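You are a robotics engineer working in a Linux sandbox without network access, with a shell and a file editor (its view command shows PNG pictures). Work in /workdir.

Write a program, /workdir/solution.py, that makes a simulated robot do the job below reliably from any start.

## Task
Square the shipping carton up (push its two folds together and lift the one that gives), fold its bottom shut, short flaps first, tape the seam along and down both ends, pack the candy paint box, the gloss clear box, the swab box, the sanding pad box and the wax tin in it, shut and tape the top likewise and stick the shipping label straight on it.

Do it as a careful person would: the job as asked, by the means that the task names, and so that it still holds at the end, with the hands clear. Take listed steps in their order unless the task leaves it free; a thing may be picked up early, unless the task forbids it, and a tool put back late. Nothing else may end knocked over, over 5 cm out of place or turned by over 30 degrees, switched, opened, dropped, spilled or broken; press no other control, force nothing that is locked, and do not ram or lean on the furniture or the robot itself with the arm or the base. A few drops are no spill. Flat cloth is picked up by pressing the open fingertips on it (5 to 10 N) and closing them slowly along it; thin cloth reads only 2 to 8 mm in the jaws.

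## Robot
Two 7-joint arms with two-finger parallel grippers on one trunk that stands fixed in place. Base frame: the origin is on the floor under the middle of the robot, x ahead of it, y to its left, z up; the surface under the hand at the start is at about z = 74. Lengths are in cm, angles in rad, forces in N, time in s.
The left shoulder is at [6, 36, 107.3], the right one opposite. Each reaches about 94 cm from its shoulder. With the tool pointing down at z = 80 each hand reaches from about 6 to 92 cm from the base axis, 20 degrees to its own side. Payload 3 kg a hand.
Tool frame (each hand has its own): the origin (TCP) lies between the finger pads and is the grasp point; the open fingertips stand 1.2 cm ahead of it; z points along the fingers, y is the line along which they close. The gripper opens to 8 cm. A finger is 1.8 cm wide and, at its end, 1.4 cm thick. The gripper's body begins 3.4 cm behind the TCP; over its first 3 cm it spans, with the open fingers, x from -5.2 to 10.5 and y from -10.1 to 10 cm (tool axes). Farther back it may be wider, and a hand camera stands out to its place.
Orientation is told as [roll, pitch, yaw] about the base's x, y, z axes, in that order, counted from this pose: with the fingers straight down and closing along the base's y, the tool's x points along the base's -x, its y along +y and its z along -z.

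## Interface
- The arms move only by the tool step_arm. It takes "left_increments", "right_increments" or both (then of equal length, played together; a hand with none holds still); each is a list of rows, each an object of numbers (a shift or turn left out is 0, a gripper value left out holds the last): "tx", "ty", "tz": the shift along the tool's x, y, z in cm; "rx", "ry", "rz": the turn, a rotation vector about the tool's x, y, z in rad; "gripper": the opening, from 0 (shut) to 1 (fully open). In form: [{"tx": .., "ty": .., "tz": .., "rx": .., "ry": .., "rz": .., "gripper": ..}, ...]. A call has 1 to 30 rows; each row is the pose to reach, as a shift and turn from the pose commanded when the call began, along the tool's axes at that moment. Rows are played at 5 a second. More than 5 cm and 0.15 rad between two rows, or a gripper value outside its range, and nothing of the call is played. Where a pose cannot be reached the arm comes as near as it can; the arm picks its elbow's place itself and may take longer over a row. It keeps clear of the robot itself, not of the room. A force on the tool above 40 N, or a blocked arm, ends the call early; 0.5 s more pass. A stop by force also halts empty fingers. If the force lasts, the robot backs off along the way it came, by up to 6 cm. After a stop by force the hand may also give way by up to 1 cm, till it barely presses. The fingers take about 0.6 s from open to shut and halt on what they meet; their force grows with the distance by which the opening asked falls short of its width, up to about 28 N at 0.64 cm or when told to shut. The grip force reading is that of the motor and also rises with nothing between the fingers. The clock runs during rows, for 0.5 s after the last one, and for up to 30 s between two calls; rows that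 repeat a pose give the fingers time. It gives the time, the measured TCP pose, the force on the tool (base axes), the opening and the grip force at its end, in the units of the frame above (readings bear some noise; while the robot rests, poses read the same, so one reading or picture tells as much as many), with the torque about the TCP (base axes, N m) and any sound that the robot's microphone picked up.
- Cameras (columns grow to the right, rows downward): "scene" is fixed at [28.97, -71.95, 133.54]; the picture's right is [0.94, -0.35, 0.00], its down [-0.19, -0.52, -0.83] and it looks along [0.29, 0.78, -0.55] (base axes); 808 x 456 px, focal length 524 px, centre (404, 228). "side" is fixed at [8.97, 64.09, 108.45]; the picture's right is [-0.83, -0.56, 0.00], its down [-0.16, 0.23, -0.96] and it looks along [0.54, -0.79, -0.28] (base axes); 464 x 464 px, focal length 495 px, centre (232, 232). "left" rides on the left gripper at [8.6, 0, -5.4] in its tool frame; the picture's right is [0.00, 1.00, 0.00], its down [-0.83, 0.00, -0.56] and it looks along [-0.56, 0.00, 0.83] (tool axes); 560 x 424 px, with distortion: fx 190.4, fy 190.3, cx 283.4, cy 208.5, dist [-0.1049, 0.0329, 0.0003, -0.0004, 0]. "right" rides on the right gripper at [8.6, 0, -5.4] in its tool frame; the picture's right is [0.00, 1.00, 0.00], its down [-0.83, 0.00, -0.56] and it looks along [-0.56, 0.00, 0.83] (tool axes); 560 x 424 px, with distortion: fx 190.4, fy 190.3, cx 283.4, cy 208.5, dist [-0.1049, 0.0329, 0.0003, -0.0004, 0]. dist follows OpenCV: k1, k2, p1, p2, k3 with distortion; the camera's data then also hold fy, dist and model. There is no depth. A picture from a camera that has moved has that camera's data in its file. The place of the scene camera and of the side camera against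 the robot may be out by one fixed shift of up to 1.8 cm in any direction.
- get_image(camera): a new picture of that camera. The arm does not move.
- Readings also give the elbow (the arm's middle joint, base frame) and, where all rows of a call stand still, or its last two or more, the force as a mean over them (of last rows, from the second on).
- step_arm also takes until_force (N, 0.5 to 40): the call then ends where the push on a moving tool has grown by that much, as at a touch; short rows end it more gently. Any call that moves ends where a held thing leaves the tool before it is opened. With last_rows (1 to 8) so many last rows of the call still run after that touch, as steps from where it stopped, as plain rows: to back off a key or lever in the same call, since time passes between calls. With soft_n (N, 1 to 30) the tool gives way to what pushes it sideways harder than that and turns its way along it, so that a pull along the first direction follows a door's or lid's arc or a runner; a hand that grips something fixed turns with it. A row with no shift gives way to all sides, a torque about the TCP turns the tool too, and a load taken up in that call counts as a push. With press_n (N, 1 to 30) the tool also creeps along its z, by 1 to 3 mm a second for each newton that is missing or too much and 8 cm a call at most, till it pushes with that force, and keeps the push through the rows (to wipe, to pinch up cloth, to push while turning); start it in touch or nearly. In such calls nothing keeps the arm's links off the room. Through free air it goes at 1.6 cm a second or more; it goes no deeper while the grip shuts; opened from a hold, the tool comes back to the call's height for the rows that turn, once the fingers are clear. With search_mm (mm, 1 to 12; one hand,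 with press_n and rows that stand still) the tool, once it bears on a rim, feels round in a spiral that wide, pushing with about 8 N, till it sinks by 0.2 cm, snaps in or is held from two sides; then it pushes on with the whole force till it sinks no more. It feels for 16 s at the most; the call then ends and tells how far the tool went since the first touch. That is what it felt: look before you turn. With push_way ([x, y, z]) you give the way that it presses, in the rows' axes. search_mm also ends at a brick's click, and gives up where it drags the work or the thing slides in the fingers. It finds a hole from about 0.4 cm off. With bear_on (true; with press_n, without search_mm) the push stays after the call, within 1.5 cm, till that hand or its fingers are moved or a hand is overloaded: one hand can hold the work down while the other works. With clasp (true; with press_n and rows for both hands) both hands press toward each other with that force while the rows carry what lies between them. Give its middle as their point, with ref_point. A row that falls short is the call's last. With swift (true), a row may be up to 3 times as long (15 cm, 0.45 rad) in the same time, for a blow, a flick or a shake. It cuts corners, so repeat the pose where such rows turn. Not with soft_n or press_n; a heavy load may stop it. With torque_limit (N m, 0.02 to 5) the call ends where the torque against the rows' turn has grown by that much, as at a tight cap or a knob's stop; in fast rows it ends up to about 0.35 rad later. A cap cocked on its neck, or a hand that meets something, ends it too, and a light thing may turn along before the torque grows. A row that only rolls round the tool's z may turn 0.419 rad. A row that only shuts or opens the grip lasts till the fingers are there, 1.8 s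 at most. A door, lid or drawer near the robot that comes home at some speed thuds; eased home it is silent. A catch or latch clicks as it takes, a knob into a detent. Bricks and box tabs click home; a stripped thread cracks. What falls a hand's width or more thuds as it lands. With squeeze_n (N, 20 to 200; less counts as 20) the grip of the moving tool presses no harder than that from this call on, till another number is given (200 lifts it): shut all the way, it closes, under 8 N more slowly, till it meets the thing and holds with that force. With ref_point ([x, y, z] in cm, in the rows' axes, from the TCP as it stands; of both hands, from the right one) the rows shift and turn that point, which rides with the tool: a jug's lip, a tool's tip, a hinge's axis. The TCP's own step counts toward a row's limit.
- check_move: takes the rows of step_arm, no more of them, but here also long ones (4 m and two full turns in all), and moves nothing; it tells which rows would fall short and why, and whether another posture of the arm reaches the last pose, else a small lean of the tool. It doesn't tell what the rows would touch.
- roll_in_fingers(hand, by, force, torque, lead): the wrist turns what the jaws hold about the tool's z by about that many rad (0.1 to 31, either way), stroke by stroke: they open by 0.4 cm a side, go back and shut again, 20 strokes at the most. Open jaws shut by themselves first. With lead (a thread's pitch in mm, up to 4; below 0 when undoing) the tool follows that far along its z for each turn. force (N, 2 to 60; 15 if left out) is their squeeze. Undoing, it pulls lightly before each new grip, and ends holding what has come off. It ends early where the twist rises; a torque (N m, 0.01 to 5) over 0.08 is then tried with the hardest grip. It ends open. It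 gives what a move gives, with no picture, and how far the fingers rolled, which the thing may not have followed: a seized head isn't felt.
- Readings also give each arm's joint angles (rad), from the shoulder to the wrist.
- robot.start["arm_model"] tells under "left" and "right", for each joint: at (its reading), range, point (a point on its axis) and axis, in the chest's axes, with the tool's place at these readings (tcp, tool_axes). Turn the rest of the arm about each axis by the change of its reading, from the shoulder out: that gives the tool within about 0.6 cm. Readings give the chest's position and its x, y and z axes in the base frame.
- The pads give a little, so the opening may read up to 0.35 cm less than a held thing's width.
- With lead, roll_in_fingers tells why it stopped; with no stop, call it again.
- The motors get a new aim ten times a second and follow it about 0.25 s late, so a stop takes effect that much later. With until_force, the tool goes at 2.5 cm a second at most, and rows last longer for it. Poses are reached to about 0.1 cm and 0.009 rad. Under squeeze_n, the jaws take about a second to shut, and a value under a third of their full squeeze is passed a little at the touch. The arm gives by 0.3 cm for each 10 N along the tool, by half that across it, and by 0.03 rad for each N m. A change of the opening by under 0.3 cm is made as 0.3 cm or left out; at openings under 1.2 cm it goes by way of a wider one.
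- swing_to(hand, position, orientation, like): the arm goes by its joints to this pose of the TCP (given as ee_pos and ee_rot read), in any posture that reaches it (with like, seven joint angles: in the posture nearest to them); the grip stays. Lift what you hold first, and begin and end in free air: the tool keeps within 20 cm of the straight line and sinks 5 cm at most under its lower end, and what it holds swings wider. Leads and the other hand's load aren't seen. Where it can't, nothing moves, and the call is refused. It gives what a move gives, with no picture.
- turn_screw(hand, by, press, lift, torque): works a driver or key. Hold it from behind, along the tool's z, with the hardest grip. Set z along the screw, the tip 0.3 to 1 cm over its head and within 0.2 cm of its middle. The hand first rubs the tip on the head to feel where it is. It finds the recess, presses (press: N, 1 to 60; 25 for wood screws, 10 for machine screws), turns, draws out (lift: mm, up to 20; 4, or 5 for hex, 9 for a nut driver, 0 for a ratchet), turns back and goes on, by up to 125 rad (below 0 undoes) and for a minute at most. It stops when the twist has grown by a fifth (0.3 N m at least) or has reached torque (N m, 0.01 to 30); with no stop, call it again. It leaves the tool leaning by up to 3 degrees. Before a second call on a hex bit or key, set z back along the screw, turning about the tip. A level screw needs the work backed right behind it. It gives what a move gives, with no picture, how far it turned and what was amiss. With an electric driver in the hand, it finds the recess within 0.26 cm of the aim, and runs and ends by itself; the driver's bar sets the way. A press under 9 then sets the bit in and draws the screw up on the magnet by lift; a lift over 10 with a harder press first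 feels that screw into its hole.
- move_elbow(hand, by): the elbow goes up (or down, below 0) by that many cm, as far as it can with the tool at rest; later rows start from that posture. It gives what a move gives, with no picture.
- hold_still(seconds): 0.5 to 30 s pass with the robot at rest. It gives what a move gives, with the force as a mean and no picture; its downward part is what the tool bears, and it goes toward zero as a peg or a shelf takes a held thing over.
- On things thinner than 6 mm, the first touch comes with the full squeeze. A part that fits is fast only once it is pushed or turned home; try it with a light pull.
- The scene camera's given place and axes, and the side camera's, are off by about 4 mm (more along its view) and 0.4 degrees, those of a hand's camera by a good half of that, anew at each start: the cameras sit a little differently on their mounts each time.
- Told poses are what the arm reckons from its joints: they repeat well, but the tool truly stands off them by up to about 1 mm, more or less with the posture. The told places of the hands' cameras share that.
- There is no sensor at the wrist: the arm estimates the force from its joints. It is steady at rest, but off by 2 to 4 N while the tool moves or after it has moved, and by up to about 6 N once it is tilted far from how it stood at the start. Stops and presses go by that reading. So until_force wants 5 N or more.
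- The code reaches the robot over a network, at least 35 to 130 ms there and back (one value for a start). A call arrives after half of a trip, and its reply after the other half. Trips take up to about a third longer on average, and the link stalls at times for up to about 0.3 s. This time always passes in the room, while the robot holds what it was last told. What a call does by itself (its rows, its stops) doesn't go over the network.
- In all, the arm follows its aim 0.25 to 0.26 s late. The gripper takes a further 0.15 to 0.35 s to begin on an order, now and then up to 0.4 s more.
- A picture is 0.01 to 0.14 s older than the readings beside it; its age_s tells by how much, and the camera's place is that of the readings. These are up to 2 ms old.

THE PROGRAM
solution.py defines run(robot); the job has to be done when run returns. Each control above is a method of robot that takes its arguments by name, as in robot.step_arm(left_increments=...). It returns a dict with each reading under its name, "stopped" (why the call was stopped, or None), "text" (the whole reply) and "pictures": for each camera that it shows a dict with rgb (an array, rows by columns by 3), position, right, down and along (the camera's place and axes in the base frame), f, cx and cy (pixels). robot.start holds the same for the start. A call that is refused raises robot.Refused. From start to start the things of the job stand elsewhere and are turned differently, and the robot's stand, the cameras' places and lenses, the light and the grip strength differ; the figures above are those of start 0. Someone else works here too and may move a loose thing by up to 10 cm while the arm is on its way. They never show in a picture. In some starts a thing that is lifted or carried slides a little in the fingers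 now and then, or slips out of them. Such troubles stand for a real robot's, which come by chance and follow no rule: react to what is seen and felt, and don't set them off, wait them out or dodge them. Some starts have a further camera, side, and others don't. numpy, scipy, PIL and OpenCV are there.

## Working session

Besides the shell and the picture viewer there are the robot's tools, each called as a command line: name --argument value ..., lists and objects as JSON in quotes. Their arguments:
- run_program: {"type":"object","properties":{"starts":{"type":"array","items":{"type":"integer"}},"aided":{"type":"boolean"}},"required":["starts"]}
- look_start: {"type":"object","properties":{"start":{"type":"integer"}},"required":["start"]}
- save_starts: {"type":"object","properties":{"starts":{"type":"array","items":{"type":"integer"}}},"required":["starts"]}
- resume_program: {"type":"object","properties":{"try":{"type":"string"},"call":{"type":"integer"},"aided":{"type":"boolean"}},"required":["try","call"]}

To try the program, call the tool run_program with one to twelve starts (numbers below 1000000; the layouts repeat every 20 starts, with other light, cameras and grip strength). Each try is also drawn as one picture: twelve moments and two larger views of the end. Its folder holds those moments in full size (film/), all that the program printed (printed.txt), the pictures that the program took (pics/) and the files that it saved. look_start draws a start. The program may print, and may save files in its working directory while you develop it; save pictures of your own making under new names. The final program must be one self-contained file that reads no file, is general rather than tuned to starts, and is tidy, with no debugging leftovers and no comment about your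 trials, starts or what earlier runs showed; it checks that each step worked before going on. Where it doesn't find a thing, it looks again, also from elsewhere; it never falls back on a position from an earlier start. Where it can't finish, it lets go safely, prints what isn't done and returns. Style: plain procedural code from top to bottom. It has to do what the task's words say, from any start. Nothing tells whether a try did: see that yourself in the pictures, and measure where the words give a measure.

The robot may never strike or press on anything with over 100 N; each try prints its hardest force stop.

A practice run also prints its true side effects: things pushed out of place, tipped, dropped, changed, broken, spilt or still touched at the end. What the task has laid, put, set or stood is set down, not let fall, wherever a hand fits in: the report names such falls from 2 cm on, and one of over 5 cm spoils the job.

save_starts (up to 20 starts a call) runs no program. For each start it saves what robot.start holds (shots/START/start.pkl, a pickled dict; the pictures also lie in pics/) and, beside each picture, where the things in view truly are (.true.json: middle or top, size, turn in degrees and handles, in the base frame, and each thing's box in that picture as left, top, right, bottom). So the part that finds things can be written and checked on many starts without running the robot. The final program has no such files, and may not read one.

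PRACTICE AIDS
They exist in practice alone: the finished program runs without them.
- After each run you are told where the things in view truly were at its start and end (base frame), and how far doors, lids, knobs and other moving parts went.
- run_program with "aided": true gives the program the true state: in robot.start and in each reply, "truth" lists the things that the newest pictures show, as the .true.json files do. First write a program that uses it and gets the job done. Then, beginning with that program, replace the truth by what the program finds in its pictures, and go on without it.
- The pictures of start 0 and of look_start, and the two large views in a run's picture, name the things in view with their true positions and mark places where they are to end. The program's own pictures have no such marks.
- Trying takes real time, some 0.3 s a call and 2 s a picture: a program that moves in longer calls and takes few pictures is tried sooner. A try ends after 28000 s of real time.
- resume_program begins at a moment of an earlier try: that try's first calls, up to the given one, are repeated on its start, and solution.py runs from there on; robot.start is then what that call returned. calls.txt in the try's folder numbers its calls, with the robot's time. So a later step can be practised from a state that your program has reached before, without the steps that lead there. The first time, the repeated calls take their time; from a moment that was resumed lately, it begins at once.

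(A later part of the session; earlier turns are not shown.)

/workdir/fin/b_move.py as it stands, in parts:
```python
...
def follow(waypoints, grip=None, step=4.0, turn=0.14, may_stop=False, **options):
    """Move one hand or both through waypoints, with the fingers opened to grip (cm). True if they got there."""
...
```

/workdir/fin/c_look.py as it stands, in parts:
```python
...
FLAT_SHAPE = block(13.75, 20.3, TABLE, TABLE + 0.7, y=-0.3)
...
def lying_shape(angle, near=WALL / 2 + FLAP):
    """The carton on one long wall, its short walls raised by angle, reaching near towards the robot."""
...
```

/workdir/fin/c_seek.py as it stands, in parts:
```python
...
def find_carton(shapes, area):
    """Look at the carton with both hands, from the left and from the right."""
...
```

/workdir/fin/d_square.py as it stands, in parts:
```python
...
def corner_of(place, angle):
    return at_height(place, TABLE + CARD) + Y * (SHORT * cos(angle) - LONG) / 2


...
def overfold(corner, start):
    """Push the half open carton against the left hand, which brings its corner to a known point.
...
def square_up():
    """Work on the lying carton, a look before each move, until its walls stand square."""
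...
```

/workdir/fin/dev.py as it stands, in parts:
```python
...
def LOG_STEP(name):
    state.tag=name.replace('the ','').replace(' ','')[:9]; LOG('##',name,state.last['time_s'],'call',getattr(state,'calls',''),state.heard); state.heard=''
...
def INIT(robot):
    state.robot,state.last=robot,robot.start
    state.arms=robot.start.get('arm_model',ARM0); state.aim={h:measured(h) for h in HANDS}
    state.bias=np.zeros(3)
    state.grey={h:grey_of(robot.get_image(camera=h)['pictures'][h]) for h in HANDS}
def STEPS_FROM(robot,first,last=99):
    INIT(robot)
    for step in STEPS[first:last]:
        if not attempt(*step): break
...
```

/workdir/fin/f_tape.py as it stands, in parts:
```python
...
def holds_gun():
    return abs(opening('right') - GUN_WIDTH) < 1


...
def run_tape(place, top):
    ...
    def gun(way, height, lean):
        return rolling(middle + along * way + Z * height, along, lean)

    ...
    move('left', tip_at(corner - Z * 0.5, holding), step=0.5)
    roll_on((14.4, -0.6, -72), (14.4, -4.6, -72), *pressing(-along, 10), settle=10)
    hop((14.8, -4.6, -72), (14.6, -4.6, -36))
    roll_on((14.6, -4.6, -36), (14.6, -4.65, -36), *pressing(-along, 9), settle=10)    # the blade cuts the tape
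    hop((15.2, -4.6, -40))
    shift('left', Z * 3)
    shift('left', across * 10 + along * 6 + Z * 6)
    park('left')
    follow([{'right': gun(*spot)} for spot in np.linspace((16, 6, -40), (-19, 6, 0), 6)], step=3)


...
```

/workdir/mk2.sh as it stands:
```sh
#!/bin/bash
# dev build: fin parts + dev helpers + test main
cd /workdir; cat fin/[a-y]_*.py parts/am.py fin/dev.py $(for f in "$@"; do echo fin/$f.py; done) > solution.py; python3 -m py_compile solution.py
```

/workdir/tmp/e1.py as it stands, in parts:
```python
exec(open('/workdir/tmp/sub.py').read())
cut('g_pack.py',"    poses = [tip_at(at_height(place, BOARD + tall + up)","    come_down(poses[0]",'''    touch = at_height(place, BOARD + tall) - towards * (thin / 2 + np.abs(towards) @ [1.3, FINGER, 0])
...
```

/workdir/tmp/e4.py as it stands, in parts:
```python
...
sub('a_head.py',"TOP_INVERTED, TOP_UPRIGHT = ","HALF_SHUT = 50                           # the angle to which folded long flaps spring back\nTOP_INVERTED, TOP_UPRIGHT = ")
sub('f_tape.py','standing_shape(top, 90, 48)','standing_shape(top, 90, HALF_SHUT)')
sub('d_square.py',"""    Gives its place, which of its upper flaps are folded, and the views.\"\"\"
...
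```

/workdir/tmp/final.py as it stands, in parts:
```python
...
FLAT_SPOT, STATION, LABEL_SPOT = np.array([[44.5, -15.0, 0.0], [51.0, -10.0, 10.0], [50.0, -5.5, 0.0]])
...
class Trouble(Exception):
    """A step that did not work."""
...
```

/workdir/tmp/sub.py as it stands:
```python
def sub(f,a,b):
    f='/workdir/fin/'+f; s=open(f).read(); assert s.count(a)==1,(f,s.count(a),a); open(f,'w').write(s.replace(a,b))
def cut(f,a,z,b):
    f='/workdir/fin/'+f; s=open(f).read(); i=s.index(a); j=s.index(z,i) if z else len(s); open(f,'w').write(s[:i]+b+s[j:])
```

```bash
cd /workdir && cat fin/g_pack.py fin/h_label.py; cat sum.py; cat mkfinal.py
```

```text
# ---------------------------------------------------------------- packing

def board_views(target, higher):
    return [look_from('left', view_pose(target, -X, 10, 100 + higher))]


def come_down(hover, roll):
    """Bring the left hand to a pose over the board, from the side if it is close to the carton's flaps."""
    beside = shifted(hover, Y * max(0.0, 15 - hover[0][1]))
    travel('left', shifted(beside, Z * 14), 'down', roll=roll)
    move('left', beside)


def tip_good_over(good, place, tall):
    """Push one of the goods that stands on an edge over, towards the middle of the board and a little upward."""
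    thin, towards = good.size[2], rot(Z, place[2]) @ Y
    towards *= np.copysign(1, (GOODS_AREA - place) @ towards)
    touch = at_height(place, BOARD + tall) - towards * (thin / 2 + np.abs(towards) @ [1.3, FINGER, 0])
    poses = [tip_at(touch + towards * way + Z * up, axes(-Z, Y))
             for way, up in ((-1.8, 2), (-1.8, -1.9), (-0.4, -1.9), (0.45 * thin, -0.4), (thin, 0.1), (thin + 1.3, 0))]
    come_down(poses[0], -90)
    set_grip('left', 0)
    follow([{'left': pose} for pose in poses], step=0.8, until_force=10, may_stop=True)


def make_room(good, place, views):
    """Take one of the goods where the fingers fit between it and the others, and set it down on the board clear of them."""
    length, width, height = good.size
    others = [(other, match(views, other.colour, good_shape(other, BOARD), GOODS_AREA, 24, 90)[0])
              for other in GOODS[GOODS.index(good) + 1:]]

    def freest(places, half_x, half_y, favourite):
        """The place nearest to a favourite one at which a rectangle stays clear of the others, and the room it has."""
        points = placed(np.mgrid[-half_x:half_x:9j, -half_y:half_y:9j, 0:1].reshape(3, -1).T, places)
        room = np.full(len(places), 0.7)
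        for other, at in others:
            gaps = np.abs((points - at_height(at, 0)) @ rot(Z, at[2])) - np.divide(other.size, 2)
            room = np.minimum(room, gaps[..., :2].max(axis=2).min(axis=1))
        best = np.argmax(room - 0.03 * np.linalg.norm(places - favourite, axis=1))
        return places[best], max(0.0, room[best])

    def taking(place, z):
        frame = rot(Z, place[2])
        return tip_at(at_height(place, z) + frame @ X * way, frame @ DOWN)

    place[2] = (place[2] + 90) % 180 - 90 if length > width else -80
    forward, middle = rot(Z, place[2]) @ X, GOODS_AREA + Z * np.clip(place[2], -20, 20)
    ways = np.linspace(-1, 1, 17) * (length / 2 - FINGER) * (length > width)
    grasp, play = freest(place + np.outer(ways, forward), FINGER, width / 2 + 1.9, place)
    spot = freest(middle + np.mgrid[-9:10, -3:6, 0:1].reshape(3, -1).T, length / 2, width / 2 + 2.6, middle)[0]
    way, wide = (grasp - place) @ forward, width + 1 + 2 * play
    LOG('room', place, way, play, spot)
    come_down(taking(place, BOARD + 8), place[2])
    move('left', taking(place, BOARD + 8), grip=wide)
    place = match([look('left')], good.colour, good_shape(good, BOARD), place, 3, 20 * (length > width), 0.5)[0]
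    if follow([{'left': taking(place, BOARD + z)} for z in (8, 0.6)], step=0.8, until_force=6, may_stop=True):
        move('left', taking(place, TABLE + 0.3), step=0.15, until_force=6, may_stop=True)
    shift('left', Z * 0.4)
    set_grip('left', 0)
    LOG('fetched', place, measured('left')[0], opening('left'))
    follow([{'left': taking(stop, BOARD + 7)} for stop in (place, spot)], step=1.5, may_stop=True)
    move('left', taking(spot, BOARD + 0.3), step=0.5, until_force=6, may_stop=True)
    set_grip('left', wide)


def tidy_good(good):
    """See that one of the goods lies flat on the board, with room for the fingers."""
    def close_views(target, higher):
        return [look_from('left', view_pose(target, side, 12, 92 + higher), roll=roll) for side, roll in ((-X, 0), (Y, -90))]

    looks = {tall: (good.colour, faces) for tall, faces in fallen_shapes(good).items()}
    place, _, views = find('the ' + good.name, board_views, looks, GOODS_AREA, 24, 90, 0.3)
    place, tall, _ = find('the ' + good.name, close_views, looks, place, 4, 90, 0.3, step=0.6)
    if tall == good.size[2]:
        make_room(good, place, views)
    else:
        tip_good_over(good, place, tall)


def is_packed(good, carton):
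    """Look into the carton from above it for one of the goods."""
    way, over, base = good.stowed[:3]
    length, width, _ = good.size
    aim = at_height(carton, 0) + rot(Z, carton[2]) @ [over, way, 0] + Z * carton[2]
    place, quality = match([look('left')], good.colour, good_shape(good, FLOOR + max(base, 0)), aim, 4, 30 * (length > width))
    LOG_FIT(good.name, 'packed', {'packed': (place, quality)})
    return quality > 0.25


def pack(good):
    """Take one of the goods from above and set it down at its place in the carton."""
    length, width, height = good.size
    way, over, base, hand_over, tilt, pitch = good.stowed
    side = 1 if over >= 0 else -1
    off_centre, depth = hand_over - over, min(0.9, height - 1.7)
    name, shape, turns = 'the ' + good.name, good_shape(good, BOARD), length > width

    def taking(place, above=0.0):
        forward = rot(Z, place[2]) @ X
        return (at_height(place, BOARD + height - depth + above) + forward * off_centre,
                axes(-Z, -side * forward) @ rot(Y, -pitch))

    def setting(share, above):
        across, along, _ = rot(Z, carton[2]).T
        lean = rot(across, tilt * share)
        foot = (at_height(carton, FLOOR + base + above + width / 2 * abs(sin(tilt * share)))
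                + along * way * share + across * (over + (side * 2.65 - hand_over) * (1 - share)))
        return (foot + lean @ (across * off_centre + Z * (height - depth)),
                lean @ axes(-Z, -side * across) @ rot(Y, -pitch * share))

    def aloft(pose):
        return at_height(pose[0], 99), pose[1]

    def check_hold():
        LOG('hold', opening('left'))
        if not width - 0.55 < opening('left') < width + 0.15:
            raise Trouble(name + ' is not in the fingers')

    def grip():
        place = find(name, board_views, {'good': (good.colour, shape)}, GOODS_AREA, 24, 90 * turns, 0.4)[0]
        lowest = -90 if side > 0 else -30                # the wrist's range
        place[2] = (place[2] - lowest) % 180 + lowest if turns else carton[2] - 90
        come_down(taking(place, 6), place[2] + 90 * (side - 1))
        place = close_in(name, 'left', lambda place: taking(place, 6), good.colour, shape, place, 45 * turns, width + 2.4)
        move('left', taking(place), step=1.5, until_force=10)
        if not near(match([look('left')], good.colour, shape, place, 3, 20 * turns, 0.5)[0], place, 0.8, 6):
            raise Trouble(name + ' is not between the fingers')
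        set_grip('left', 0)
        check_hold()
        return place

    carton = find_standing(TOP_UPRIGHT)[0]
    try:
        place = grip()
    except Trouble:
        set_grip('left', width + 2.4)
        back_off('left')
        tidy_good(good)
        raise
    try:
        shift('left', Z * 3, step=1.5)
        move('left', aloft(taking(place)))
        move('left', aloft(setting(0, 0)))
        check_carton(['left'], standing_shape(TOP_UPRIGHT, 0, 0), carton)
        check_hold()
        move('left', setting(0, 7.5 - base / 2), step=2, until_force=10)
    except Trouble:
        if opening('left') > width - 0.55:
            follow([{'left': aloft(pose)} for pose in (state.aim['left'], taking(place))])
            move('left', taking(place), step=1.5, until_force=8, may_stop=True)
        set_grip('left', width + 2.4)
        raise
    follow([{'left': setting(1, above)} for above in (4.2 - base / 2, 0.5, 0.05)], step=0.8, until_force=8, may_stop=True)
    LOG('set', measured('left')[0] - setting(1, 0)[0], FF())
    set_grip('left', width + 0.5)
    shift('left', -state.aim['left'][1][:, 2] * 2.5, step=1)
    move('left', setting(0, 7.5 - base / 2), step=2)
    move('left', aloft(setting(0, 0)))
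    if not is_packed(good, carton):
        raise Trouble(name + ' is not in the carton')


# ---------------------------------------------------------------- the label

def pinching(forward, pitch):
    """Fingers that point forward and down by pitch, one above the other."""
    return axes(forward * cos(pitch) - Z * sin(pitch), np.cross(forward, Z))


def at_label(place, ahead, above):
    """The right hand's pose at the free end of the label on its feeder."""
    forward = rot(Z, place[2]) @ X
    return at_height(place, LABEL_HEIGHT + above) + forward * (ahead - LABEL / 2), pinching(forward, 36)


def take_label():
    """Pinch the label's free end and peel it off the feeder."""
    shape = label_shape(LABEL_HEIGHT)
    place = find('the label', lambda target, higher: [look_from('right', view_pose(target, -X, 8, 100 + higher))],
                 {'label': ('white', shape)}, LABEL_AREA, 13, 45, 0.4)[0]
    travel('right', at_label(place, -8, 10), 'at label', rise=5)
    place = close_in('the label', 'right', lambda place: at_label(place, -5, 6), 'white', shape, place, 30, 4.4)
    move('right', at_label(place, -3, 0.6), step=2)
    move('right', at_label(place, 0.9, 0.6), step=0.8, until_force=10)
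    move('right', at_label(place, 1, 1.1), grip=1.6, step=0.2)
    set_grip('right', 0)
    follow([{'right': at_label(place, ahead, above)} for ahead, above in ((-3, 5.1), (-5, 15.1))], step=0.6)
    if match([look('right')], 'white', shape, place, 2, 15)[1] > 0.4:
        set_grip('right', 4.4)
        raise Trouble('the label stayed on the feeder')


def label_in_fingers(view):
    """The place of the held label in its own plane, from the TCP."""
    tcp, tool = measured('right')
    sheet = np.column_stack([tool[:, 2], -tool[:, 0], -tool[:, 1]]) @ rot(Y, 8)    # the label droops
    seen, quality = match([seen_from(view, tcp, sheet)], 'white', label_shape(0), (5, 0, 0), 3, 30, 0.5)
    LOG('in fingers', seen, quality)
    if quality < 0.35:
        raise Trouble('the label is not in the fingers')
    return seen


def lay_label(place):
    """Lay the held label down beside the seam, free end first. Gives the carton's place."""
    def laying(slope, above=0.0):
        across, along, _ = rot(Z, place[2]).T
        centre = rot(Z, -held[2]) @ at_height(held, 0)
        end = at_height(place, TOP_UPRIGHT) + along * LABEL_END[0] + across * (LABEL_END[1] + centre[1])
        return (end + (centre[0] + LABEL / 2 - 0.4) * (Z * sin(slope) - along * cos(slope)) + Z * above,
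                pinching(along, 40) @ rot(Y, held[2]))

    held = np.array([5.1, 0, 0])
    travel('right', laying(50, 5), 'labelling')
    LOG_LABEL('over', place)
    view = look('left')
    held = label_in_fingers(view)
    seen, quality = match([view], 'card', standing_shape(TOP_UPRIGHT, 90, 90), place, 12, 20)
    LOG(' hover', seen - place, quality)
    if quality > 0.25 and not near(seen, place, 1, 3):
        place = seen
    move('right', laying(50, 5))
    follow([{'right': laying(50, 0.8)}] + [{'right': laying(slope)} for slope in np.linspace(46, 12.5, 8)], step=0.5)
    LOG_LABEL('laid', place)
    return place


def press_label(place):
    """Hold the laid label down, let go of it, and press it on along its length."""
    across, along, _ = rot(Z, place[2]).T
    end = at_height(place, TOP_UPRIGHT) + along * LABEL_END[0] + across * LABEL_END[1]
    pressing = axes(-Z * cos(23) - along * sin(23), along)
    travel('left', tip_at(end + along * 2 + Z * 10, pressing), 'on flaps')
    move('left', tip_at(end - along * 2 + Z * 1.5, pressing), grip=2.8)
    move('left', tip_at(end - along * 2 + Z * 0.1, pressing), step=0.4)
    set_grip('right', 0.8)
    shift('right', -along * 3 + Z * 0.6, step=0.3)
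    shift('right', -along * 12 + Z * 10)
    LOG_LABEL('free', place)
    for way in 1.2, 4.2, 7.2, 10.2:
        shift('left', Z * 1.5)
        move('left', tip_at(end - along * way + Z * 1.2, pressing))
        move('left', tip_at(end - along * way + Z * 0.05, pressing), step=0.4)
        LOG('dab', FF())
    shift('left', Z * 3)
    shift('left', Z * 12 + along * 20)


def stick_label():
    place = find_standing(TOP_UPRIGHT, LABEL_SPOT, 1.3)[0]
    take_label()
    press_label(lay_label(place))
    place, _, views = find_standing(TOP_UPRIGHT, LABEL_SPOT, 12)
    label, quality = match(views, 'white', label_shape(TOP_UPRIGHT), place + Z * 90, 10, 30)
    LOG('label', label - place, quality)
    LOG_LABEL('end', place)
    across, along, _ = at_height(label - place, 0) @ rot(Z, place[2])
    if quality < 0.3 or abs(label[2] - place[2] - 90) > 8 or abs(across) > 5.5 or abs(along) > 6.5:
        raise Trouble('the label is not straight on the carton')


#!/usr/bin/env python3
# short digest of the last N runs
import sys,glob,re,os
n=int(sys.argv[1]) if len(sys.argv)>1 else 1
runs=sorted(glob.glob('/workdir/runs/*'),key=lambda d:(int(d.split('/')[-1].split('_')[0]),d))[-n:]
num=lambda s:[float(x) for x in re.findall(r'-?\d+\.?\d*(?:e-?\d+)?',s)]
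for d in runs:
    print('==',d.split('/')[-1]); step=''; shown=''
    if not os.path.exists(d+'/log.txt'): print(open(d+'/printed.txt').read()[-900:]); continue
    def P(s):
        global shown
        print((f'[{step}] ' if shown!=step else '  ')+s.strip().replace(', ',',')[:int(os.environ.get('W',170))]); shown=step
    L=open(d+'/log.txt').read().split('\n')
    for k,l in enumerate(L):
        if l.startswith('## '):
            heard=l.split('call')[-1].strip() if 'call' in l else ''
            if re.sub('snap|rip|[, ]','',heard): P('heard '+heard)
            step=re.sub(r'the ','',l[3:].split(' call')[0])
            if l.startswith('## end'): print('  '+l)
        elif l.startswith('EXC'): P('EXC '+' < '.join(x.split(':')[0].strip() for x in l[4:].split(' < '))+' '+l[l.find('Trouble(',l.rfind(' < ')):][-110:] if 'Trouble' in l else l[-200:])
        elif l.startswith('!! refused'):
            if ' 1 [' not in l and ' 0.9 [' not in l: P(l)
        elif l.startswith('!!'):
            if 'row 18 (right' not in l: P(l.split('; the commanded')[0].replace('the force on the tool changed by as much as was asked','touch'))
        elif re.match(r' v\d+ .* q ',l):
            q=sorted(num(l.split(' q ')[1].split('err')[0].split('[')[0].replace('.','0.').replace('00.','0.')),reverse=True)
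            e=num(l.split('err')[1].split(']')[0]) if 'err' in l else [0,0,0]
            lim=.33 if 'carton' in l else .45
            if q[0]<lim or max(abs(e[0]),abs(e[1]))>(1.3 if 'carton' in l else .95) or abs(e[2])>2.2: P(l)
        elif l.startswith('hub'):
            v=num(l)
            if len(v)<7 or max(map(abs,v[-3:]))>.9 or v[2]<.6: P(l)
        elif l.startswith(' roll'):
            v=num(l.split(' q')[0].split(']')[-2]); m=float(l.split(':')[-1])
            if (len(v)==3 and max(map(abs,v))>.95) or m<.1: P(l)
        elif l.startswith(' hover') or l.startswith(' match'):
            v=num(l)
            if 'white' in l:
                if v[-1]>.25: P(l)
            elif max(abs(v[0]),abs(v[1]))>(1 if 'hover' in l else .4) or v[-1]<.33: P(l)
        elif l.startswith('tape shows'):
            v=num(l); m=min([max(a,b) for a,b in zip(v[:7],v[9:16])]+[v[7],v[17]])
            if 'tape' in step and m<.2: P(l)
        elif l.startswith('set '):
            if abs(num(l)[2])>.5: P(l)
        elif l.startswith('in fingers'):
            v=num(l)
            if abs(v[0]-5.1)>.6 or abs(v[1])>.5 or abs(v[2])>2 or v[3]<.5: P(l)
        elif l.startswith(' label end'): P(l.split(' L[')[0])
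        elif l.startswith('Traceback') or 'Error' in l: P(l)
    pr=[x for x in open(d+'/printed.txt').read().split('\n') if x.strip()]
    print('  >',pr[-1][:100] if pr else '')
#!/usr/bin/env python3
import glob,re,ast,builtins,sys
text=''.join(open(f).read() for f in sorted(glob.glob('/workdir/fin/[a-y]_*.py')))
text='\n'.join(l for l in text.split('\n') if not re.match(r'\s*(LOG\w*|KEEP)\(',l))
text=text.replace("""def take_reply(reply):
    state.last = reply


""","")
text=re.sub(r'take_reply\((state\.robot\.\w+\(.*?\))\)\n',lambda m:'state.last = '+m.group(1)+'\n',text,flags=re.S)
text=text.replace("\n"+" "*44+"like=like","\n"+" "*46+"like=like")
text=re.sub(r'\n{4,}','\n\n\n',text).rstrip()+'\n'
tree=ast.parse(text)
names={n.id for n in ast.walk(tree) if isinstance(n,ast.Name) and isinstance(n.ctx,ast.Load)}
bound={n.id for n in ast.walk(tree) if isinstance(n,ast.Name) and not isinstance(n.ctx,ast.Load)}|{n.name for n in ast.walk(tree) if isinstance(n,(ast.FunctionDef,ast.ClassDef,ast.ExceptHandler))}|{a.arg for a in ast.walk(tree) if isinstance(a,ast.arg)}|{'np','cv2','Rotation','SimpleNamespace'}
print('undefined',names-bound-set(dir(builtins)),'unused',bound-names-{None})
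print('lines',text.count('\n'),'longest',max(map(len,text.split('\n'))))
open(sys.argv[1] if len(sys.argv)>1 else '/workdir/solution.py','w').write(text)
```

```bash
cd /workdir && for d in runs/098_* runs/091_* runs/088_*; do echo $d $(sed -n '/## square/,/## stand/p' $d/log.txt | grep ' q ' | sed 's/.*the carton //; s/ \[.*\] q/ q/; s/err [^ ]* //' | cut -c1-70 | tr '\n' ';'); done; ls runs/098_start30 | head -30; ls runs/098_start30/film; cat runs/098_start30/printed.txt | head -30
```

```text
runs/098_start30 0 q .47 .32 .31 .25 .26 .26 .26 .16 .23 [2.0] bB=0 bT=0 fB=0 fT=0 lB=0;0 q .48 .33 .32 .28 .28 .25 .27 .22 .31 [2.0] bB=0 bT=0 fB=0 fT=0 lB=0;40 q .26 .31 .36 .43 .33 .31 .30 .28 .26 [39.2] bB=0 bT=0 lB=0 lT=0 rB;90 q .20 .22 .24 .19 .22 .26 .29 .45 .45 [89.7] bB=0 bT=0 lB=0 lT=0 rB;
runs/098_start35 0 q .47 .32 .31 .28 .30 .27 .28 .22 .29 [2.0] bB=0 fB=0 lB=0 lT=0 rB=-;0 q .47 .32 .33 .29 .29 .26 .28 .25 .30 [2.0] bB=0 fB=0 lB=0 lT=0 rB=-;40 q .28 .30 .36 .45 .35 .33 .31 .27 .25 [39.0] bB=0 bT=0 lB=0 lT=0 rB;90 q .21 .22 .21 .23 .23 .26 .30 .44 .46 [88.7] bB=0 bT=0 lB=0 lT=0 rB;
runs/098_start36 0 q .46 .31 .31 .28 .24 .27 .28 .21 .29 [2.0] bB=0 fB=0 lB=0 lT=0 rB=-;0 q .48 .32 .33 .29 .29 .26 .27 .15 .29 [2.0] bB=0 fB=0 lB=0 lT=0 rB=0;40 q .28 .31 .36 .43 .34 .32 .31 .28 .26 [39.2] bB=0 bT=0 lB=0 lT=0 rB;80 q .21 .21 .22 .22 .25 .29 .39 .49 .42 [83.0] bB=0 bT=0 lB=0 lT=0 rB;90 q .21 .22 .18 .22 .26 .27 .28 .38 .45 [92.4] bB=0 bT=0 lB=0 lT=0 rB;
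runs/098_start37 0 q .50 .33 .30 .28 .30 .27 .27 .21 .28 [2.0] bB=0 fB=0 lB=0 lT=0 rB=-;0 q .50 .34 .31 .29 .29 .26 .26 .25 .29 [2.0] bB=0 fB=0 lB=0 lT=0 rB=-;40 q .28 .31 .36 .48 .34 .33 .31 .30 .26 [39.7] bB=0 bT=0 lB=0 lT=0 rB;90 q .18 .21 .22 .23 .24 .26 .28 .44 .49 [89.5] bB=0 bT=0 lB=0 rB=-0 r;
runs/098_start38 0 q .49 .33 .31 .28 .30 .28 .29 .21 .29 [2.0] bB=0 bT=0 fB=0 lB=0 rB=-;0 q .49 .33 .32 .29 .29 .26 .26 .30 .31 [2.0] bB=0 fB=0 lB=0 lT=0 rB=0;40 q .28 .31 .36 .45 .34 .32 .30 .28 .26 [39.0] bB=0 bT=0 lB=0 lT=0 rB;90 q .21 .22 .21 .22 .24 .26 .27 .44 .49 [89.2] bB=0 bT=0 lB=0 rB=0 rT;
runs/098_start39 0 q .48 .32 .31 .28 .29 .27 .28 .21 .28 [2.0] bB=0 fB=0 lB=0 lT=0 rB=-;0 q .49 .33 .32 .29 .30 .26 .27 .15 .30 [2.0] bB=0 bT=0 fB=0 lB=0 rB=0;40 q .28 .29 .35 .46 .35 .32 .31 .28 .25 [39.8] bB=0 bT=0 lB=0 lT=0 rB;90 q .18 .19 .20 .20 .24 .25 .28 .45 .47 [90.0] bB=0 bT=0 lB=0 lT=0 rB;
runs/091_start23 0 q .39 .29 .25 .23 .25 .24 .19 .23 [2.0] bB=0 bT=0 fB=0 lB=0 rB=-0;0 q .38 .26 .22 .26 .21 .21 .22 .25 [2.0] bB=0 bT=0 fB=0 lB=0 rB=0;40 q .24 .28 .36 .29 .26 .29 .26 .23 [39.9] bB=0 bT=0 lB=0 lT=0 rB=0;90 q .18 .19 .18 .19 .20 .27 .31 .34 [89.6] bB=0 bT=0 lB=0 lT=0 rB=0;
runs/091_start29 0 q .46 .27 .27 .23 .22 .22 .15 .26 [2.0] bB=0 fB=0 lB=0 lT=0 rB=-0;0 q .44 .27 .24 .24 .22 .21 .21 .24 [2.0] bB=0 fB=0 lB=0 lT=0 rB=0;40 q .25 .30 .37 .29 .23 .27 .23 .21 [39.5] bB=0 bT=0 lB=0 lT=0 rB=-0;90 q .15 .21 .18 .19 .20 .25 .34 .42 [90.2] bB=0 bT=0 lB=0 lT=0 rB=-0;
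runs/091_start30 0 q .43 .30 .22 .18 .18 .17 .12 .18 [2.0] bB=0 bT=0 fB=0 fT=0 lB=0 lT=;0 q .44 .30 .26 .27 .24 .24 .21 .28 [2.0] bB=0 bT=0 fB=0 fT=0 lB=0 lT=;40 q .19 .30 .39 .31 .24 .29 .27 .25 [39.0] bB=0 bT=0 lB=0 lT=0 rB=-0 ;30 q .27 .38 .29 .28 .25 .24 .26 .26 [27.6] bB=0 bT=0 fB=0 fT=1 lB=0 l;30 q .28 .33 .30 .28 .26 .24 .26 .23 [24.8] bB=0 bT=-0 fB=0 fT=1 lB=0 ;30 q .28 .32 .29 .28 .25 .24 .25 .22 [24.7] bB=0 bT=-1 fB=0 fT=1 lB=0 ;30 q .27 .34 .29 .28 .25 .23 .26 .22 [26.1] bB=0 bT=-1 fB=0 fT=1 lB=0 ;30 q .28 .31 .29 .28 .25 .23 .25 .26 [24.3] bB=0 bT=-1 fB=0 fT=1 lB=0 ;30 q .28 .31 .30 .28 .25 .23 .25 .26 [24.3] bB=0 bT=-1 fB=0 fT=1 lB=0 ;30 q .28 .31 .29 .27 .25 .23 .25 .25 [24.2] bB=0 bT=-1 fB=0 fT=1 lB=0 ;30 q .29 .32 .30 .27 .25 .23 .24 .25 [24.1] bB=0 bT=-1 fB=0 fT=1 lB=0 ;30 q .29 .32 .29 .26 .25 .22 .24 .25 [24.1] bB=0 bT=-1 fB=0 fT=1 lB=0 ;30 q .29 .32 .29 .26 .24 .21 .24 .25 [23.9] bB=0 bT=-1 fB=0 fT=1 lB=0 ;30 q .29 .32 .29 .26 .24 .21 .24 .24 [23.8] bB=0 bT=-1 fB=0 fT=1 lB=0 ;30 q .28 .36 .29 .26 .23 .21 .24 .25 [27.2] bB=0 bT=-1 fB=0 fT=1 lB=0 ;30 q .30 .41 .31 .27 .23 .22 .26 .19 [29.5] bB=0 bT=-1 fB=0 fT=1 lB=0 ;30 q .30 .31 .30 .27 .22 .22 .24 .19 [25.1] bB=0 bT=-1 fB=0 fT=1 lB=0 ;0 q .30 .28 .29 .26 .22 .21 .22 .19 [22.5] bB=0 bT=-1 fB=0 fT=1 lB=0 l;0 q .32 .26 .29 .25 .20 .19 .21 .18 [20.9] bB=-1 bT=-1 fB=1 fT=0 lB=-1;0 q .31 .23 .27 .23 .19 .17 .21 .16 [20.4] bB=-1 bT=-1 fB=1 fT=0 lB=-1;0 q .32 .24 .27 .23 .19 .17 .15 .22 [19.7] bB=-1 bT=-1 fB=1 fT=0 lB=-1;0 q .32 .24 .27 .22 .18 .16 .16 .22 [19.1] bB=-1 bT=-1 fB=1 fT=0 lB=-1;0 q .45 .25 .20 .20 .18 .20 .13 .23 [2.0] bB=0 bT=-1 fB=1 fT=1 lB=-1 l;0 q .45 .30 .26 .27 .24 .26 .17 .28 [2.0] bB=0 bT=-1 fB=1 fT=1 lB=-0 l;40 q .20 .29 .40 .33 .25 .30 .27 .25 [39.8] bB=0 bT=-0 lB=-0 lT=-0 rB=;40 q .22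 .27 .40 .33 .28 .27 .26 .24 [39.5] bB=0 bT=-0 lB=-0 lT=-0 rB=;
runs/091_start31 0 q .48 .22 .20 .19 .14 .19 .19 .24 [2.0] bB=0 bT=0 fB=0 lB=0 lT=0 rB=;0 q .50 .28 .27 .22 .22 .20 .20 .24 [2.0] bB=0 bT=0 fB=0 lB=0 lT=0 rB=;40 q .25 .32 .48 .32 .25 .30 .29 .26 [39.7] bB=0 bT=0 lB=0 lT=0 rB=0 r;90 q .17 .18 .19 .20 .22 .24 .35 .50 [90.0] bB=0 bT=0 lB=0 lT=0 rB=0;
runs/091_start32 0 q .48 .29 .25 .26 .23 .20 .22 .28 [2.0] bB=0 bT=0 fB=0 lB=0 lT=0 rB;0 q .48 .27 .27 .26 .24 .22 .21 .25 [2.0] bB=0 bT=0 fB=0 lB=0 lT=0 rB;40 q .27 .31 .45 .30 .25 .28 .29 .26 [39.0] bB=0 bT=0 lB=0 lT=0 rB=0 ;90 q .16 .18 .18 .19 .21 .24 .31 .46 [90.1] bB=0 bT=0 lB=0 rB=0 rT=-0;
runs/091_start34 0 q .46 .28 .27 .24 .27 .27 .20 .26 [2.0] bB=0 bT=0 fB=0 lB=0 lT=0 rB;0 q .47 .29 .28 .24 .24 .24 .15 .26 [2.0] bB=0 bT=0 fB=0 lB=0 lT=0 rB;40 q .26 .34 .47 .36 .26 .30 .26 .22 [39.7] bB=0 bT=0 lB=0 lT=0 rB=0 ;90 q .17 .22 .21 .21 .22 .28 .36 .47 [90.1] bB=0 bT=0 lB=0 lT=0 rB=-0;
runs/088_start20 0 q .47 .13 .16 .06 .07 .13 .16 .13 [2.0] bB=0 bT=0 fB=0 lB=0 rB=-0;0 q .49 .27 .26 .24 .23 .22 .22 .25 [2.0] bB=0 bT=0 fB=0 lB=0 lT=0 rB=;40 q .27 .34 .42 .30 .25 .30 .28 .23 [38.8] bB=0 bT=0 lB=0 lT=0 rB=0 r;90 q .17 .19 .20 .21 .23 .28 .37 .46 [90.2] bB=0 bT=0 lB=0 lT=0 rB=0;
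runs/088_start21 0 q .44 .29 .26 .25 .21 .18 .17 .24 [2.0] bB=0 bT=0 fB=0 lB=0 rB=-0;0 q .45 .28 .26 .23 .23 .21 .13 .26 [2.0] bB=0 fB=0 lB=0 lT=0 rB=0;40 q .24 .36 .40 .30 .24 .28 .27 .22 [38.9] bB=0 bT=0 lB=0 lT=0 rB=-0;90 q .18 .23 .21 .21 .25 .30 .36 .47 [89.9] bB=0 bT=0 lB=0 lT=0 rB=-0;
runs/088_start22 0 q .48 .24 .18 .19 .15 .13 .15 .16 [2.0] bB=0 bT=0 fB=0 lB=0 rB=-0;0 q .48 .30 .28 .26 .23 .22 .21 .25 [2.0] bB=0 bT=0 fB=0 lB=0 rB=0;40 q .25 .33 .44 .32 .24 .30 .24 .25 [39.4] bB=0 bT=0 lB=0 lT=0 rB=0;90 q .19 .21 .12 .21 .22 .27 .40 .42 [90.0] bB=0 bT=0 lB=0 lT=0 rB=0;
runs/088_start23 0 q .39 .29 .25 .24 .25 .24 .18 .21 [2.0] bB=0 bT=0 fB=0 lB=0 rB=-0;0 q .39 .27 .22 .25 .21 .21 .21 .25 [2.0] bB=0 bT=0 fB=0 lB=0 rB=0;40 q .25 .28 .35 .28 .24 .28 .22 .23 [39.0] bB=0 bT=0 lB=0 lT=0 rB=0;90 q .18 .19 .18 .19 .21 .27 .31 .34 [90.2] bB=0 bT=0 lB=0 rB=0 rT=-0;
runs/088_start25 0 q .50 .26 .25 .23 .20 .22 .21 .30 [2.0] bB=0 fB=0 lB=0 lT=0 rB=-0;0 q .49 .28 .25 .26 .21 .22 .19 .26 [2.0] bB=0 fB=0 lB=0 lT=0 rB=-0;40 q .24 .30 .43 .32 .25 .30 .29 .21 [39.7] bB=0 bT=0 lB=0 lT=0 rB=-0;90 q .15 .17 .18 .19 .22 .25 .33 .44 [90.2] bB=0 bT=0 lB=0 lT=0 rB=-0;
runs/088_start26 0 q .49 .29 .27 .24 .21 .20 .20 .26 [2.0] bB=0 bT=0 fB=0 lB=0 rB=-0;0 q .48 .29 .28 .26 .25 .23 .15 .28 [2.0] bB=0 bT=0 fB=0 lB=0 rB=-0;40 q .24 .34 .44 .32 .24 .30 .29 .26 [39.3] bB=0 bT=0 lB=0 lT=0 rB=-0;90 q .16 .18 .19 .20 .22 .28 .34 .44 [89.7] bB=0 bT=0 lB=0 lT=0 rB=-0;
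runs/088_start27 0 q .43 .23 .26 .21 .10 .16 .14 .15 [2.0] bB=0 fB=0 fT=0 lB=0 lT=0 rB;0 q .45 .29 .26 .23 .23 .24 .22 .24 [2.0] bB=0 bT=0 fB=0 lB=0 lT=0 rB;40 q .25 .34 .43 .33 .25 .30 .25 .22 [39.3] bB=0 bT=0 lB=0 lT=0 rB=0 ;90 q .16 .21 .20 .21 .23 .33 .36 .44 [90.1] bB=0 bT=0 lB=0 lT=0 rB=0;
runs/088_start28 0 q .43 .21 .19 .15 .16 .15 .17 .18 [2.0] bB=0 bT=0 fB=0 lB=0 rB=-0;0 q .42 .23 .22 .19 .19 .18 .14 .20 [2.0] bB=0 bT=0 fB=0 lB=0 rB=0;40 q .28 .34 .44 .28 .23 .26 .28 .20 [39.1] bB=0 bT=0 lB=0 lT=0 rB=0;90 q .17 .19 .19 .20 .22 .27 .31 .48 [90.1] bB=0 bT=0 lB=0 lT=0 rB=0;
calls.txt
film
film.png
log.txt
pics
printed.txt
solution.py
v001_squarecar_left.pkl
v002_squarecar_right.pkl
v003_squarecar_left.pkl
v004_squarecar_right.pkl
v005_squarecar_left.pkl
v006_squarecar_right.pkl
v007_squarecar_left.pkl
v008_squarecar_right.pkl
v009_standiton_left.pkl
v010_standiton_right.pkl
v011_standiton_left.pkl
v012_standiton_right.pkl
v013_standiton_left.pkl
v014_standiton_right.pkl
v015_foldbotto_left.pkl
v016_foldbotto_right.pkl
v017_foldbotto_left.pkl
v018_foldbotto_right.pkl
v019_foldbotto_left.pkl
v020_foldbotto_right.pkl
v021_foldbotto_left.pkl
v022_foldbotto_right.pkl
v023_foldbotto_left.pkl
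00_0s.png
01_59s.png
02_144s.png
03_206s.png
04_341s.png
05_475s.png
06_739s.png
07_1026s.png
08_1274s.png
09_1492s.png
10_1746s.png
11_1802s.png
The tape gun does not lie flat: the tape gun was not found
Trouble while trying to tape the top: a move ended early: stopped in row 24 (right hand): the held thing left the tool; the commanded pose is now the measured one
The carton is packed, taped and labelled.
```

```bash
cd /workdir && cat > fin/t2.py <<'EOF'
def main(robot):
    INIT(robot)
    LOG_STEP('square')
    square_up()
    shapes = {0: FLAT_SHAPE} | {angle: lying_shape(angle) for angle in range(20, 91, 10)}
    place, angle, _ = find_carton({80: lying_shape(80)}, FLAT_SPOT)
    overfold(corner_of(place, angle) + Y * 1.5, angle)
    STEPS_FROM(robot, 0, 3)
EOF
./mk2.sh t2; grep -n "tape the top" -A45 runs/098_start30/log.txt | cut -c1-210 | head -90
```

```text
115:## tape the top 1055.7 call  
116- v93 the carton (90, 90) [51.0,-10.5,10.7] q .24 .25 .28 .43 .45 err [-0.1,-0.4,0.5] [89.0] bT=50 fT=48 lT=90 rB=90 rT=90
117- hover [0.19, -0.75, -0.12] 0.56
118-held L[-0.2,-0.6,15.7] R[-0.4,-0.1,-0.5]
119- v95 the tape gun ('hub up', 0) [41.6,-46.8,-5.7] q .41 .72 .41 .12 .17 .26 .21 .25 .25 
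120- v96 the tape gun near [42.1,-47.4,-5.5] q .87 err [0.6,-0.4,0.5]
121-hub [0.09, -0.06] 0.81 2.2 [-0.6, 0.1, 0.0]
122-hub [0.09, -0.03] 0.83 2.2 [-0.7, 0.0, 0.0]
123-hub [-0.03, 0.0] 1.0 2.2 [-0.6, 0.0, -0.1]
124- roll [-0.1, -12.2, -0.9] 10.6 [1.0, -7.0, 1.0]  [-0.7, 0.3, -0.0] q2:0.20
125- roll [-0.1, -2.5, 0.5] 13.7 [0.0, -6.0, 13.0]  [-0.4, -0.0, 0.1] q4:0.30
126- roll [-0.1, 1.0, 0.6] 12.7 [-2.0, -4.0, 23.0]  [-0.5, -0.1, -0.0] q4:0.35
127- roll [-0.1, 4.2, 0.6] 15.7 [-1.0, -2.0, 13.0]  [-0.6, -0.0, -0.1] q7:0.49
128- roll [-0.2, 7.7, 0.6] 19.7 [-2.0, -3.0, 8.0]  [-0.6, 0.1, -0.1] q7:0.57
129- roll [-0.2, 11.3, 0.5] 19.7 [1.0, -2.0, 6.0]  [-0.7, 0.1, 0.0] q7:0.70
130-SNAP heard: rip, rip, snap, rip ['roll_on((14.4, -0.6, -72), (14.4, -4.6, -72), *pressing(-alo'] [-0.3, 12.4, -4.9] L[-3.3,2.8,22.2] R[0.5,7.2,3.3]
131- roll [-0.1, 12.6, -4.9] 9.3 [2.0, 7.0, 3.0] snap,  [-0.5, -0.1, -0.1] q2:0.69
132-SNAP heard: snap ['roll_on((14.6, -4.6, -36), (14.6, -4.65, -36), *pressing(-al'] [-0.3, 13.0, -4.7] L[-3.0,2.9,22.1] R[-0.6,3.7,0.0]
133- roll [-0.1, 13.2, -4.7] 7.8 [0.0, 4.0, 0.0] snap [-0.5, -0.1, -0.1] q7:0.50
134-!! stopped in row 24 (right hand): the held thing left the tool; the commanded pose is now the measured one []
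135- v100 the tape gun ('hub up', 120) [77.8,-29.5,52.6] q .27 .26 .27 .20 .20 .21 .21 .16 .19 err [16.2,8.8,-83.4]
136- v101 the tape gun ('hub up', 120) [76.0,-29.6,59.4] q .25 .22 .28 .13 .18 .21 .20 .13 .19 err [14.4,8.7,-76.6]
137- v102 the tape gun ('hub up', 120) [76.3,-34.3,44.7] q .19 .20 .26 .15 .17 .23 .18 .17 .18 err [14.7,4.0,88.7]
138- v103 the tape gun ('hub up', -120) [66.6,-27.6,-39.3] q .26 .20 .23 .24 .21 .21 .13 .12 .16 err [5.0,10.7,4.7]
139-handle [61.57, -37.59, -57.18] 89.7 -57.0 0.44 [[[61.6, -38.3, 90.8]], 136.0, 90]
140-handle [61.37, -37.67, -41.18] 89.7 -51.0 0.44 [[[61.6, -38.3, 90.8]], 136.0, 90]
141-!! stopped in row 15 (right hand): the force on the tool changed by as much as was asked; the commanded pose now lies on the row's line, as far along as the tool got []
142- v108 the tape gun ('on edge', 120) [59.5,-50.0,59.6] q .14 .13 .17 .12 .17 .18 .44 .31 .44 err [-0.4,0.1,59.6]
143- v109 the tape gun ('hub up', 120) [59.8,-42.2,31.0] q .43 .53 .65 .10 .17 .25 .21 .15 .41 err [-0.5,0.3,61.0]
144- v110 the tape gun near [60.1,-42.0,150.8] q .79 err [-0.2,0.5,0.8]
145- v111 the tape gun ('hub up', 0) [45.3,-55.2,51.7] q .42 .72 .40 .11 .18 .24 .21 .28 .28 err [0.1,0.5,0.7]
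146- v112 the tape gun near [45.1,-55.6,51.4] q .87 err [-0.1,0.1,0.4]
147- v113 the tape gun ('hub up', 0) [42.3,-47.2,-5.6] q .40 .72 .40 .13 .17 .25 .21 .27 .23 err [0.2,0.2,0.4]
148-EXC follow:raise Trouble('a move ended early: ' + (stop or 'o < run_tape:follow([{'right': gun(*spot)} for spot in np.linsp < tape_seam:run_tape(place, top) < attempt:step(*arguments) Trouble('a move ended 
149-    1421.5 left [48.03, 35.97, 106.03] [0.02, -0.37, -0.02, 2.49, -0.01, 1.02, 0.01] w0.0 right [52.56, -51.98, 106.02] [-0.02, -0.16, -0.3, 2.27, -0.06, 1.02, -0.29] w4.39 L[0.5,0.0,-1.1] R[-0.7,1.4,1.0] t
150:## tape the top 1434.9 call  thud
151- v115 the carton (90, 90) [50.8,-10.0,9.2] q .24 .27 .30 .40 .47 err [-0.1,-0.4,0.0] [89.0] bT=90 fT=90 lB=90 lT=90 rT=90
152- hover [0.19, -0.81, 0.59] 0.5
153-held L[-5.3,0.2,16.3] R[-0.4,-1.1,-0.1]
154- v117 the tape gun ('hub up', 0) [42.2,-47.2,-5.6] q .40 .72 .40 .11 .18 .25 .21 .27 .23 
155- v118 the tape gun near [42.8,-47.8,-5.4] q .87 err [0.7,-0.4,0.6]
156-hub [0.06, -0.12] 0.81 2.2 [-0.7, 0.0, -0.0]
157-hub [0.03, -0.06] 0.85 2.2 [-0.7, 0.1, 0.0]
158-hub [0.0, 0.0] 1.0 2.2 [-0.7, 0.1, -0.0]
159- roll [0.0, -12.0, -0.9] 12.9 [2.0, -6.0, -2.0]  [-0.8, 0.4, -0.1] q2:0.21
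160- roll [0.1, -2.6, 0.6] 13.0 [2.0, -3.0, 12.0]  [-0.5, -0.1, -0.0] q4:0.30
161- roll [0.1, 1.0, 0.6] 12.0 [1.0, -3.0, 20.0]  [-0.6, -0.0, -0.1] q4:0.37
162- roll [0.1, 4.1, 0.6] 15.0 [1.0, -3.0, 14.0]  [-0.6, 0.0, -0.0] q7:0.44
163- roll [0.1, 7.5, 0.5] 19.0 [-0.0, -1.0, 11.0]  [-0.7, 0.1, -0.0] q7:0.53
164- roll [0.0, 11.2, 0.4] 19.0 [1.0, -2.0, 6.0]  [-0.6, 0.1, -0.0] q7:0.70
165- roll [-0.0, 12.5, -4.6] 9.2 [-1.0, 7.0, 0.0]  [-0.6, -0.1, -0.1] q2:0.68
166-SNAP heard: snap ['roll_on((14.6, -4.6, -36), (14.6, -4.65, -36), *pressing(-al'] [-0.0, 13.3, -4.8] L[-2.9,1.1,20.2] R[-0.8,4.3,-0.1]
167- roll [-0.2, 13.0, -4.8] 7.8 [-0.0, 4.0, -0.0] snap [-0.5, -0.1, -0.1] q7:0.49
168-hub [0.09, 0.06] 0.95 2.2 [-0.6, 0.1, -0.1]
169-!! stopped in row 18 (right hand): the force on the tool changed by as much as was asked; the commanded pose now lies on the row's line, as far along as the tool got []
170- v123 the tape gun ('hub up', 0) [42.5,-47.5,-5.2] q .40 .72 .40 .13 .18 .25 .21 .26 .19 err [0.1,0.2,-0.2]
171- v125 the carton (90, 90) [51.0,-10.2,9.6] q .25 .27 .29 .40 .47 err [-0.1,-0.4,0.4] [88.9] bT=90 fT=90 lB=90 lT=90 rT=90
172-tape shows [0.19, 0.21, 0.22, 0.21, 0.21, 0.22, 0.23, 0.32, 0.22] [0.36, 0.46, 0.54, 0.58, 0.61, 0.62, 0.69, 0.71, 0.43]
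173-## stick the label on 1623.0 call  
174- v127 the carton (90, 90) [51.0,-10.3,9.4] q .26 .30 .32 .41 .48 err [-0.1,-0.4,0.2] [88.9] bB=90 bT=90 fT=90 lT=90 rT=90
175-clasp 11.85 10.14
176-down L[0.0,8.9,2.2] R[2.5,-10.7,5.4]
177- v129 the carton (90, 90) [49.9,-5.6,0.0] q .22 .26 .27 .41 .48 .24 err [-0.2,-0.3,0.5] [88.9] bT=90 fT=90 lB=90 lT=90 rT=90
178-bias [0.1, 0.17, 0.01]
179- v131 the carton (90, 90) [49.9,-5.6,0.1] q .22 .26 .27 .41 .48 err [-0.2,-0.3,0.5] [88.9] bT=90 fT=90 lB=90 lT=90 rT=90
180- v132 the label label [66.8,-27.0,-5.2] q .81 err [-0.2,0.2,-0.2]
181- v133 the label near [66.2,-27.7,-5.5] q .77 err [-0.7,-0.5,-0.5]
182- match white [2.5, -1.3, -0.5] 0.19
183-!! refused right 1 [-1.1, -0.14, 1.25, 2.56, -1.57, -0.28, -0.89]
184-!! refused right 0.9 [-1.05, -0.14, 1.21, 2.56, -1.59, -0.23, -0.84]
185-!! refused right 1 [-1.39, 0.57, 1.58, 2.64, -1.27, 0.11, -1.37]
186- label over [-4.3, 0.4, 8.7] yaw -0.1 tilt 51 z [88.9, 97.5] L[-0.6,-0.1,-0.4] R[1.4,-0.3,1.9]
187-in fingers [5.47, 0.28, 0.0] 0.65
188- hover [0.12, -0.53, 0.36] 0.48
189- label laid [-4.2, -1.8, 1.2] yaw 0.9 tilt 0 z [84.5, 86.9] L[-1.6,0.3,-0.5] R[3.7,0.4,8.6]
190- label free [-4.2, -2.2, 0.0] yaw 0.9 tilt 0 z [84.5, 84.5] L[-0.8,2.0,8.5] R[1.6,1.7,2.5]
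191-dab L[-2.0,0.2,9.6] R[1.2,1.8,2.2]
192-dab L[-1.8,0.7,9.5] R[2.7,-0.8,1.6]
193-dab L[-1.7,1.1,9.2] R[-0.3,-0.4,2.8]
194-dab L[-2.4,1.5,8.8] R[0.0,2.0,1.6]
195- v137 the carton (90, 90) [49.9,-5.7,0.0] q .18 .26 .27 .41 .47 err [-0.2,-0.3,0.5] [88.9] bT=90 fT=90 lB=90 lT=90 rT=90
```

View /workdir/runs/098_start30/film.png

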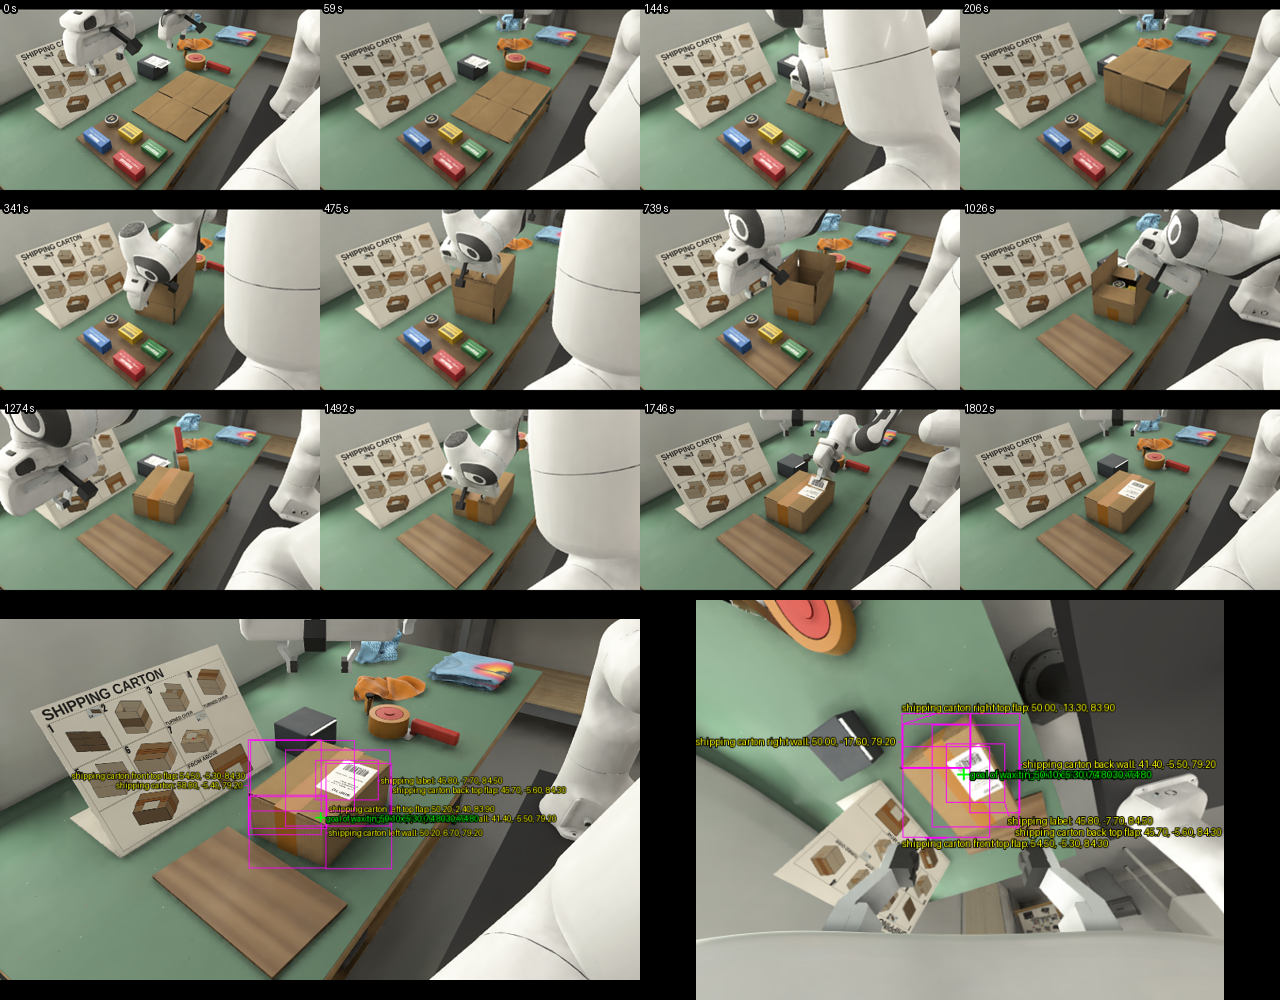

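```bash
cd /workdir && python3 - <<'EOF'
exec(open('/workdir/tmp/sub.py').read())
sub('f_tape.py',"""    follow([{'right': gun(*spot)} for spot in np.linspace((16, 6, -40), (-19, 6, 0), 6)], step=3)
""","""    way_back = [{'right': gun(*spot)} for spot in np.linspace((16, 6, -40), (-19, 6, 0), 6)]
    if not follow(way_back, step=3, may_stop=True) and holds_gun():
        raise Trouble('the tape gun is caught')
""")
EOF
./mk2.sh t2
```

```text
(no output)
```

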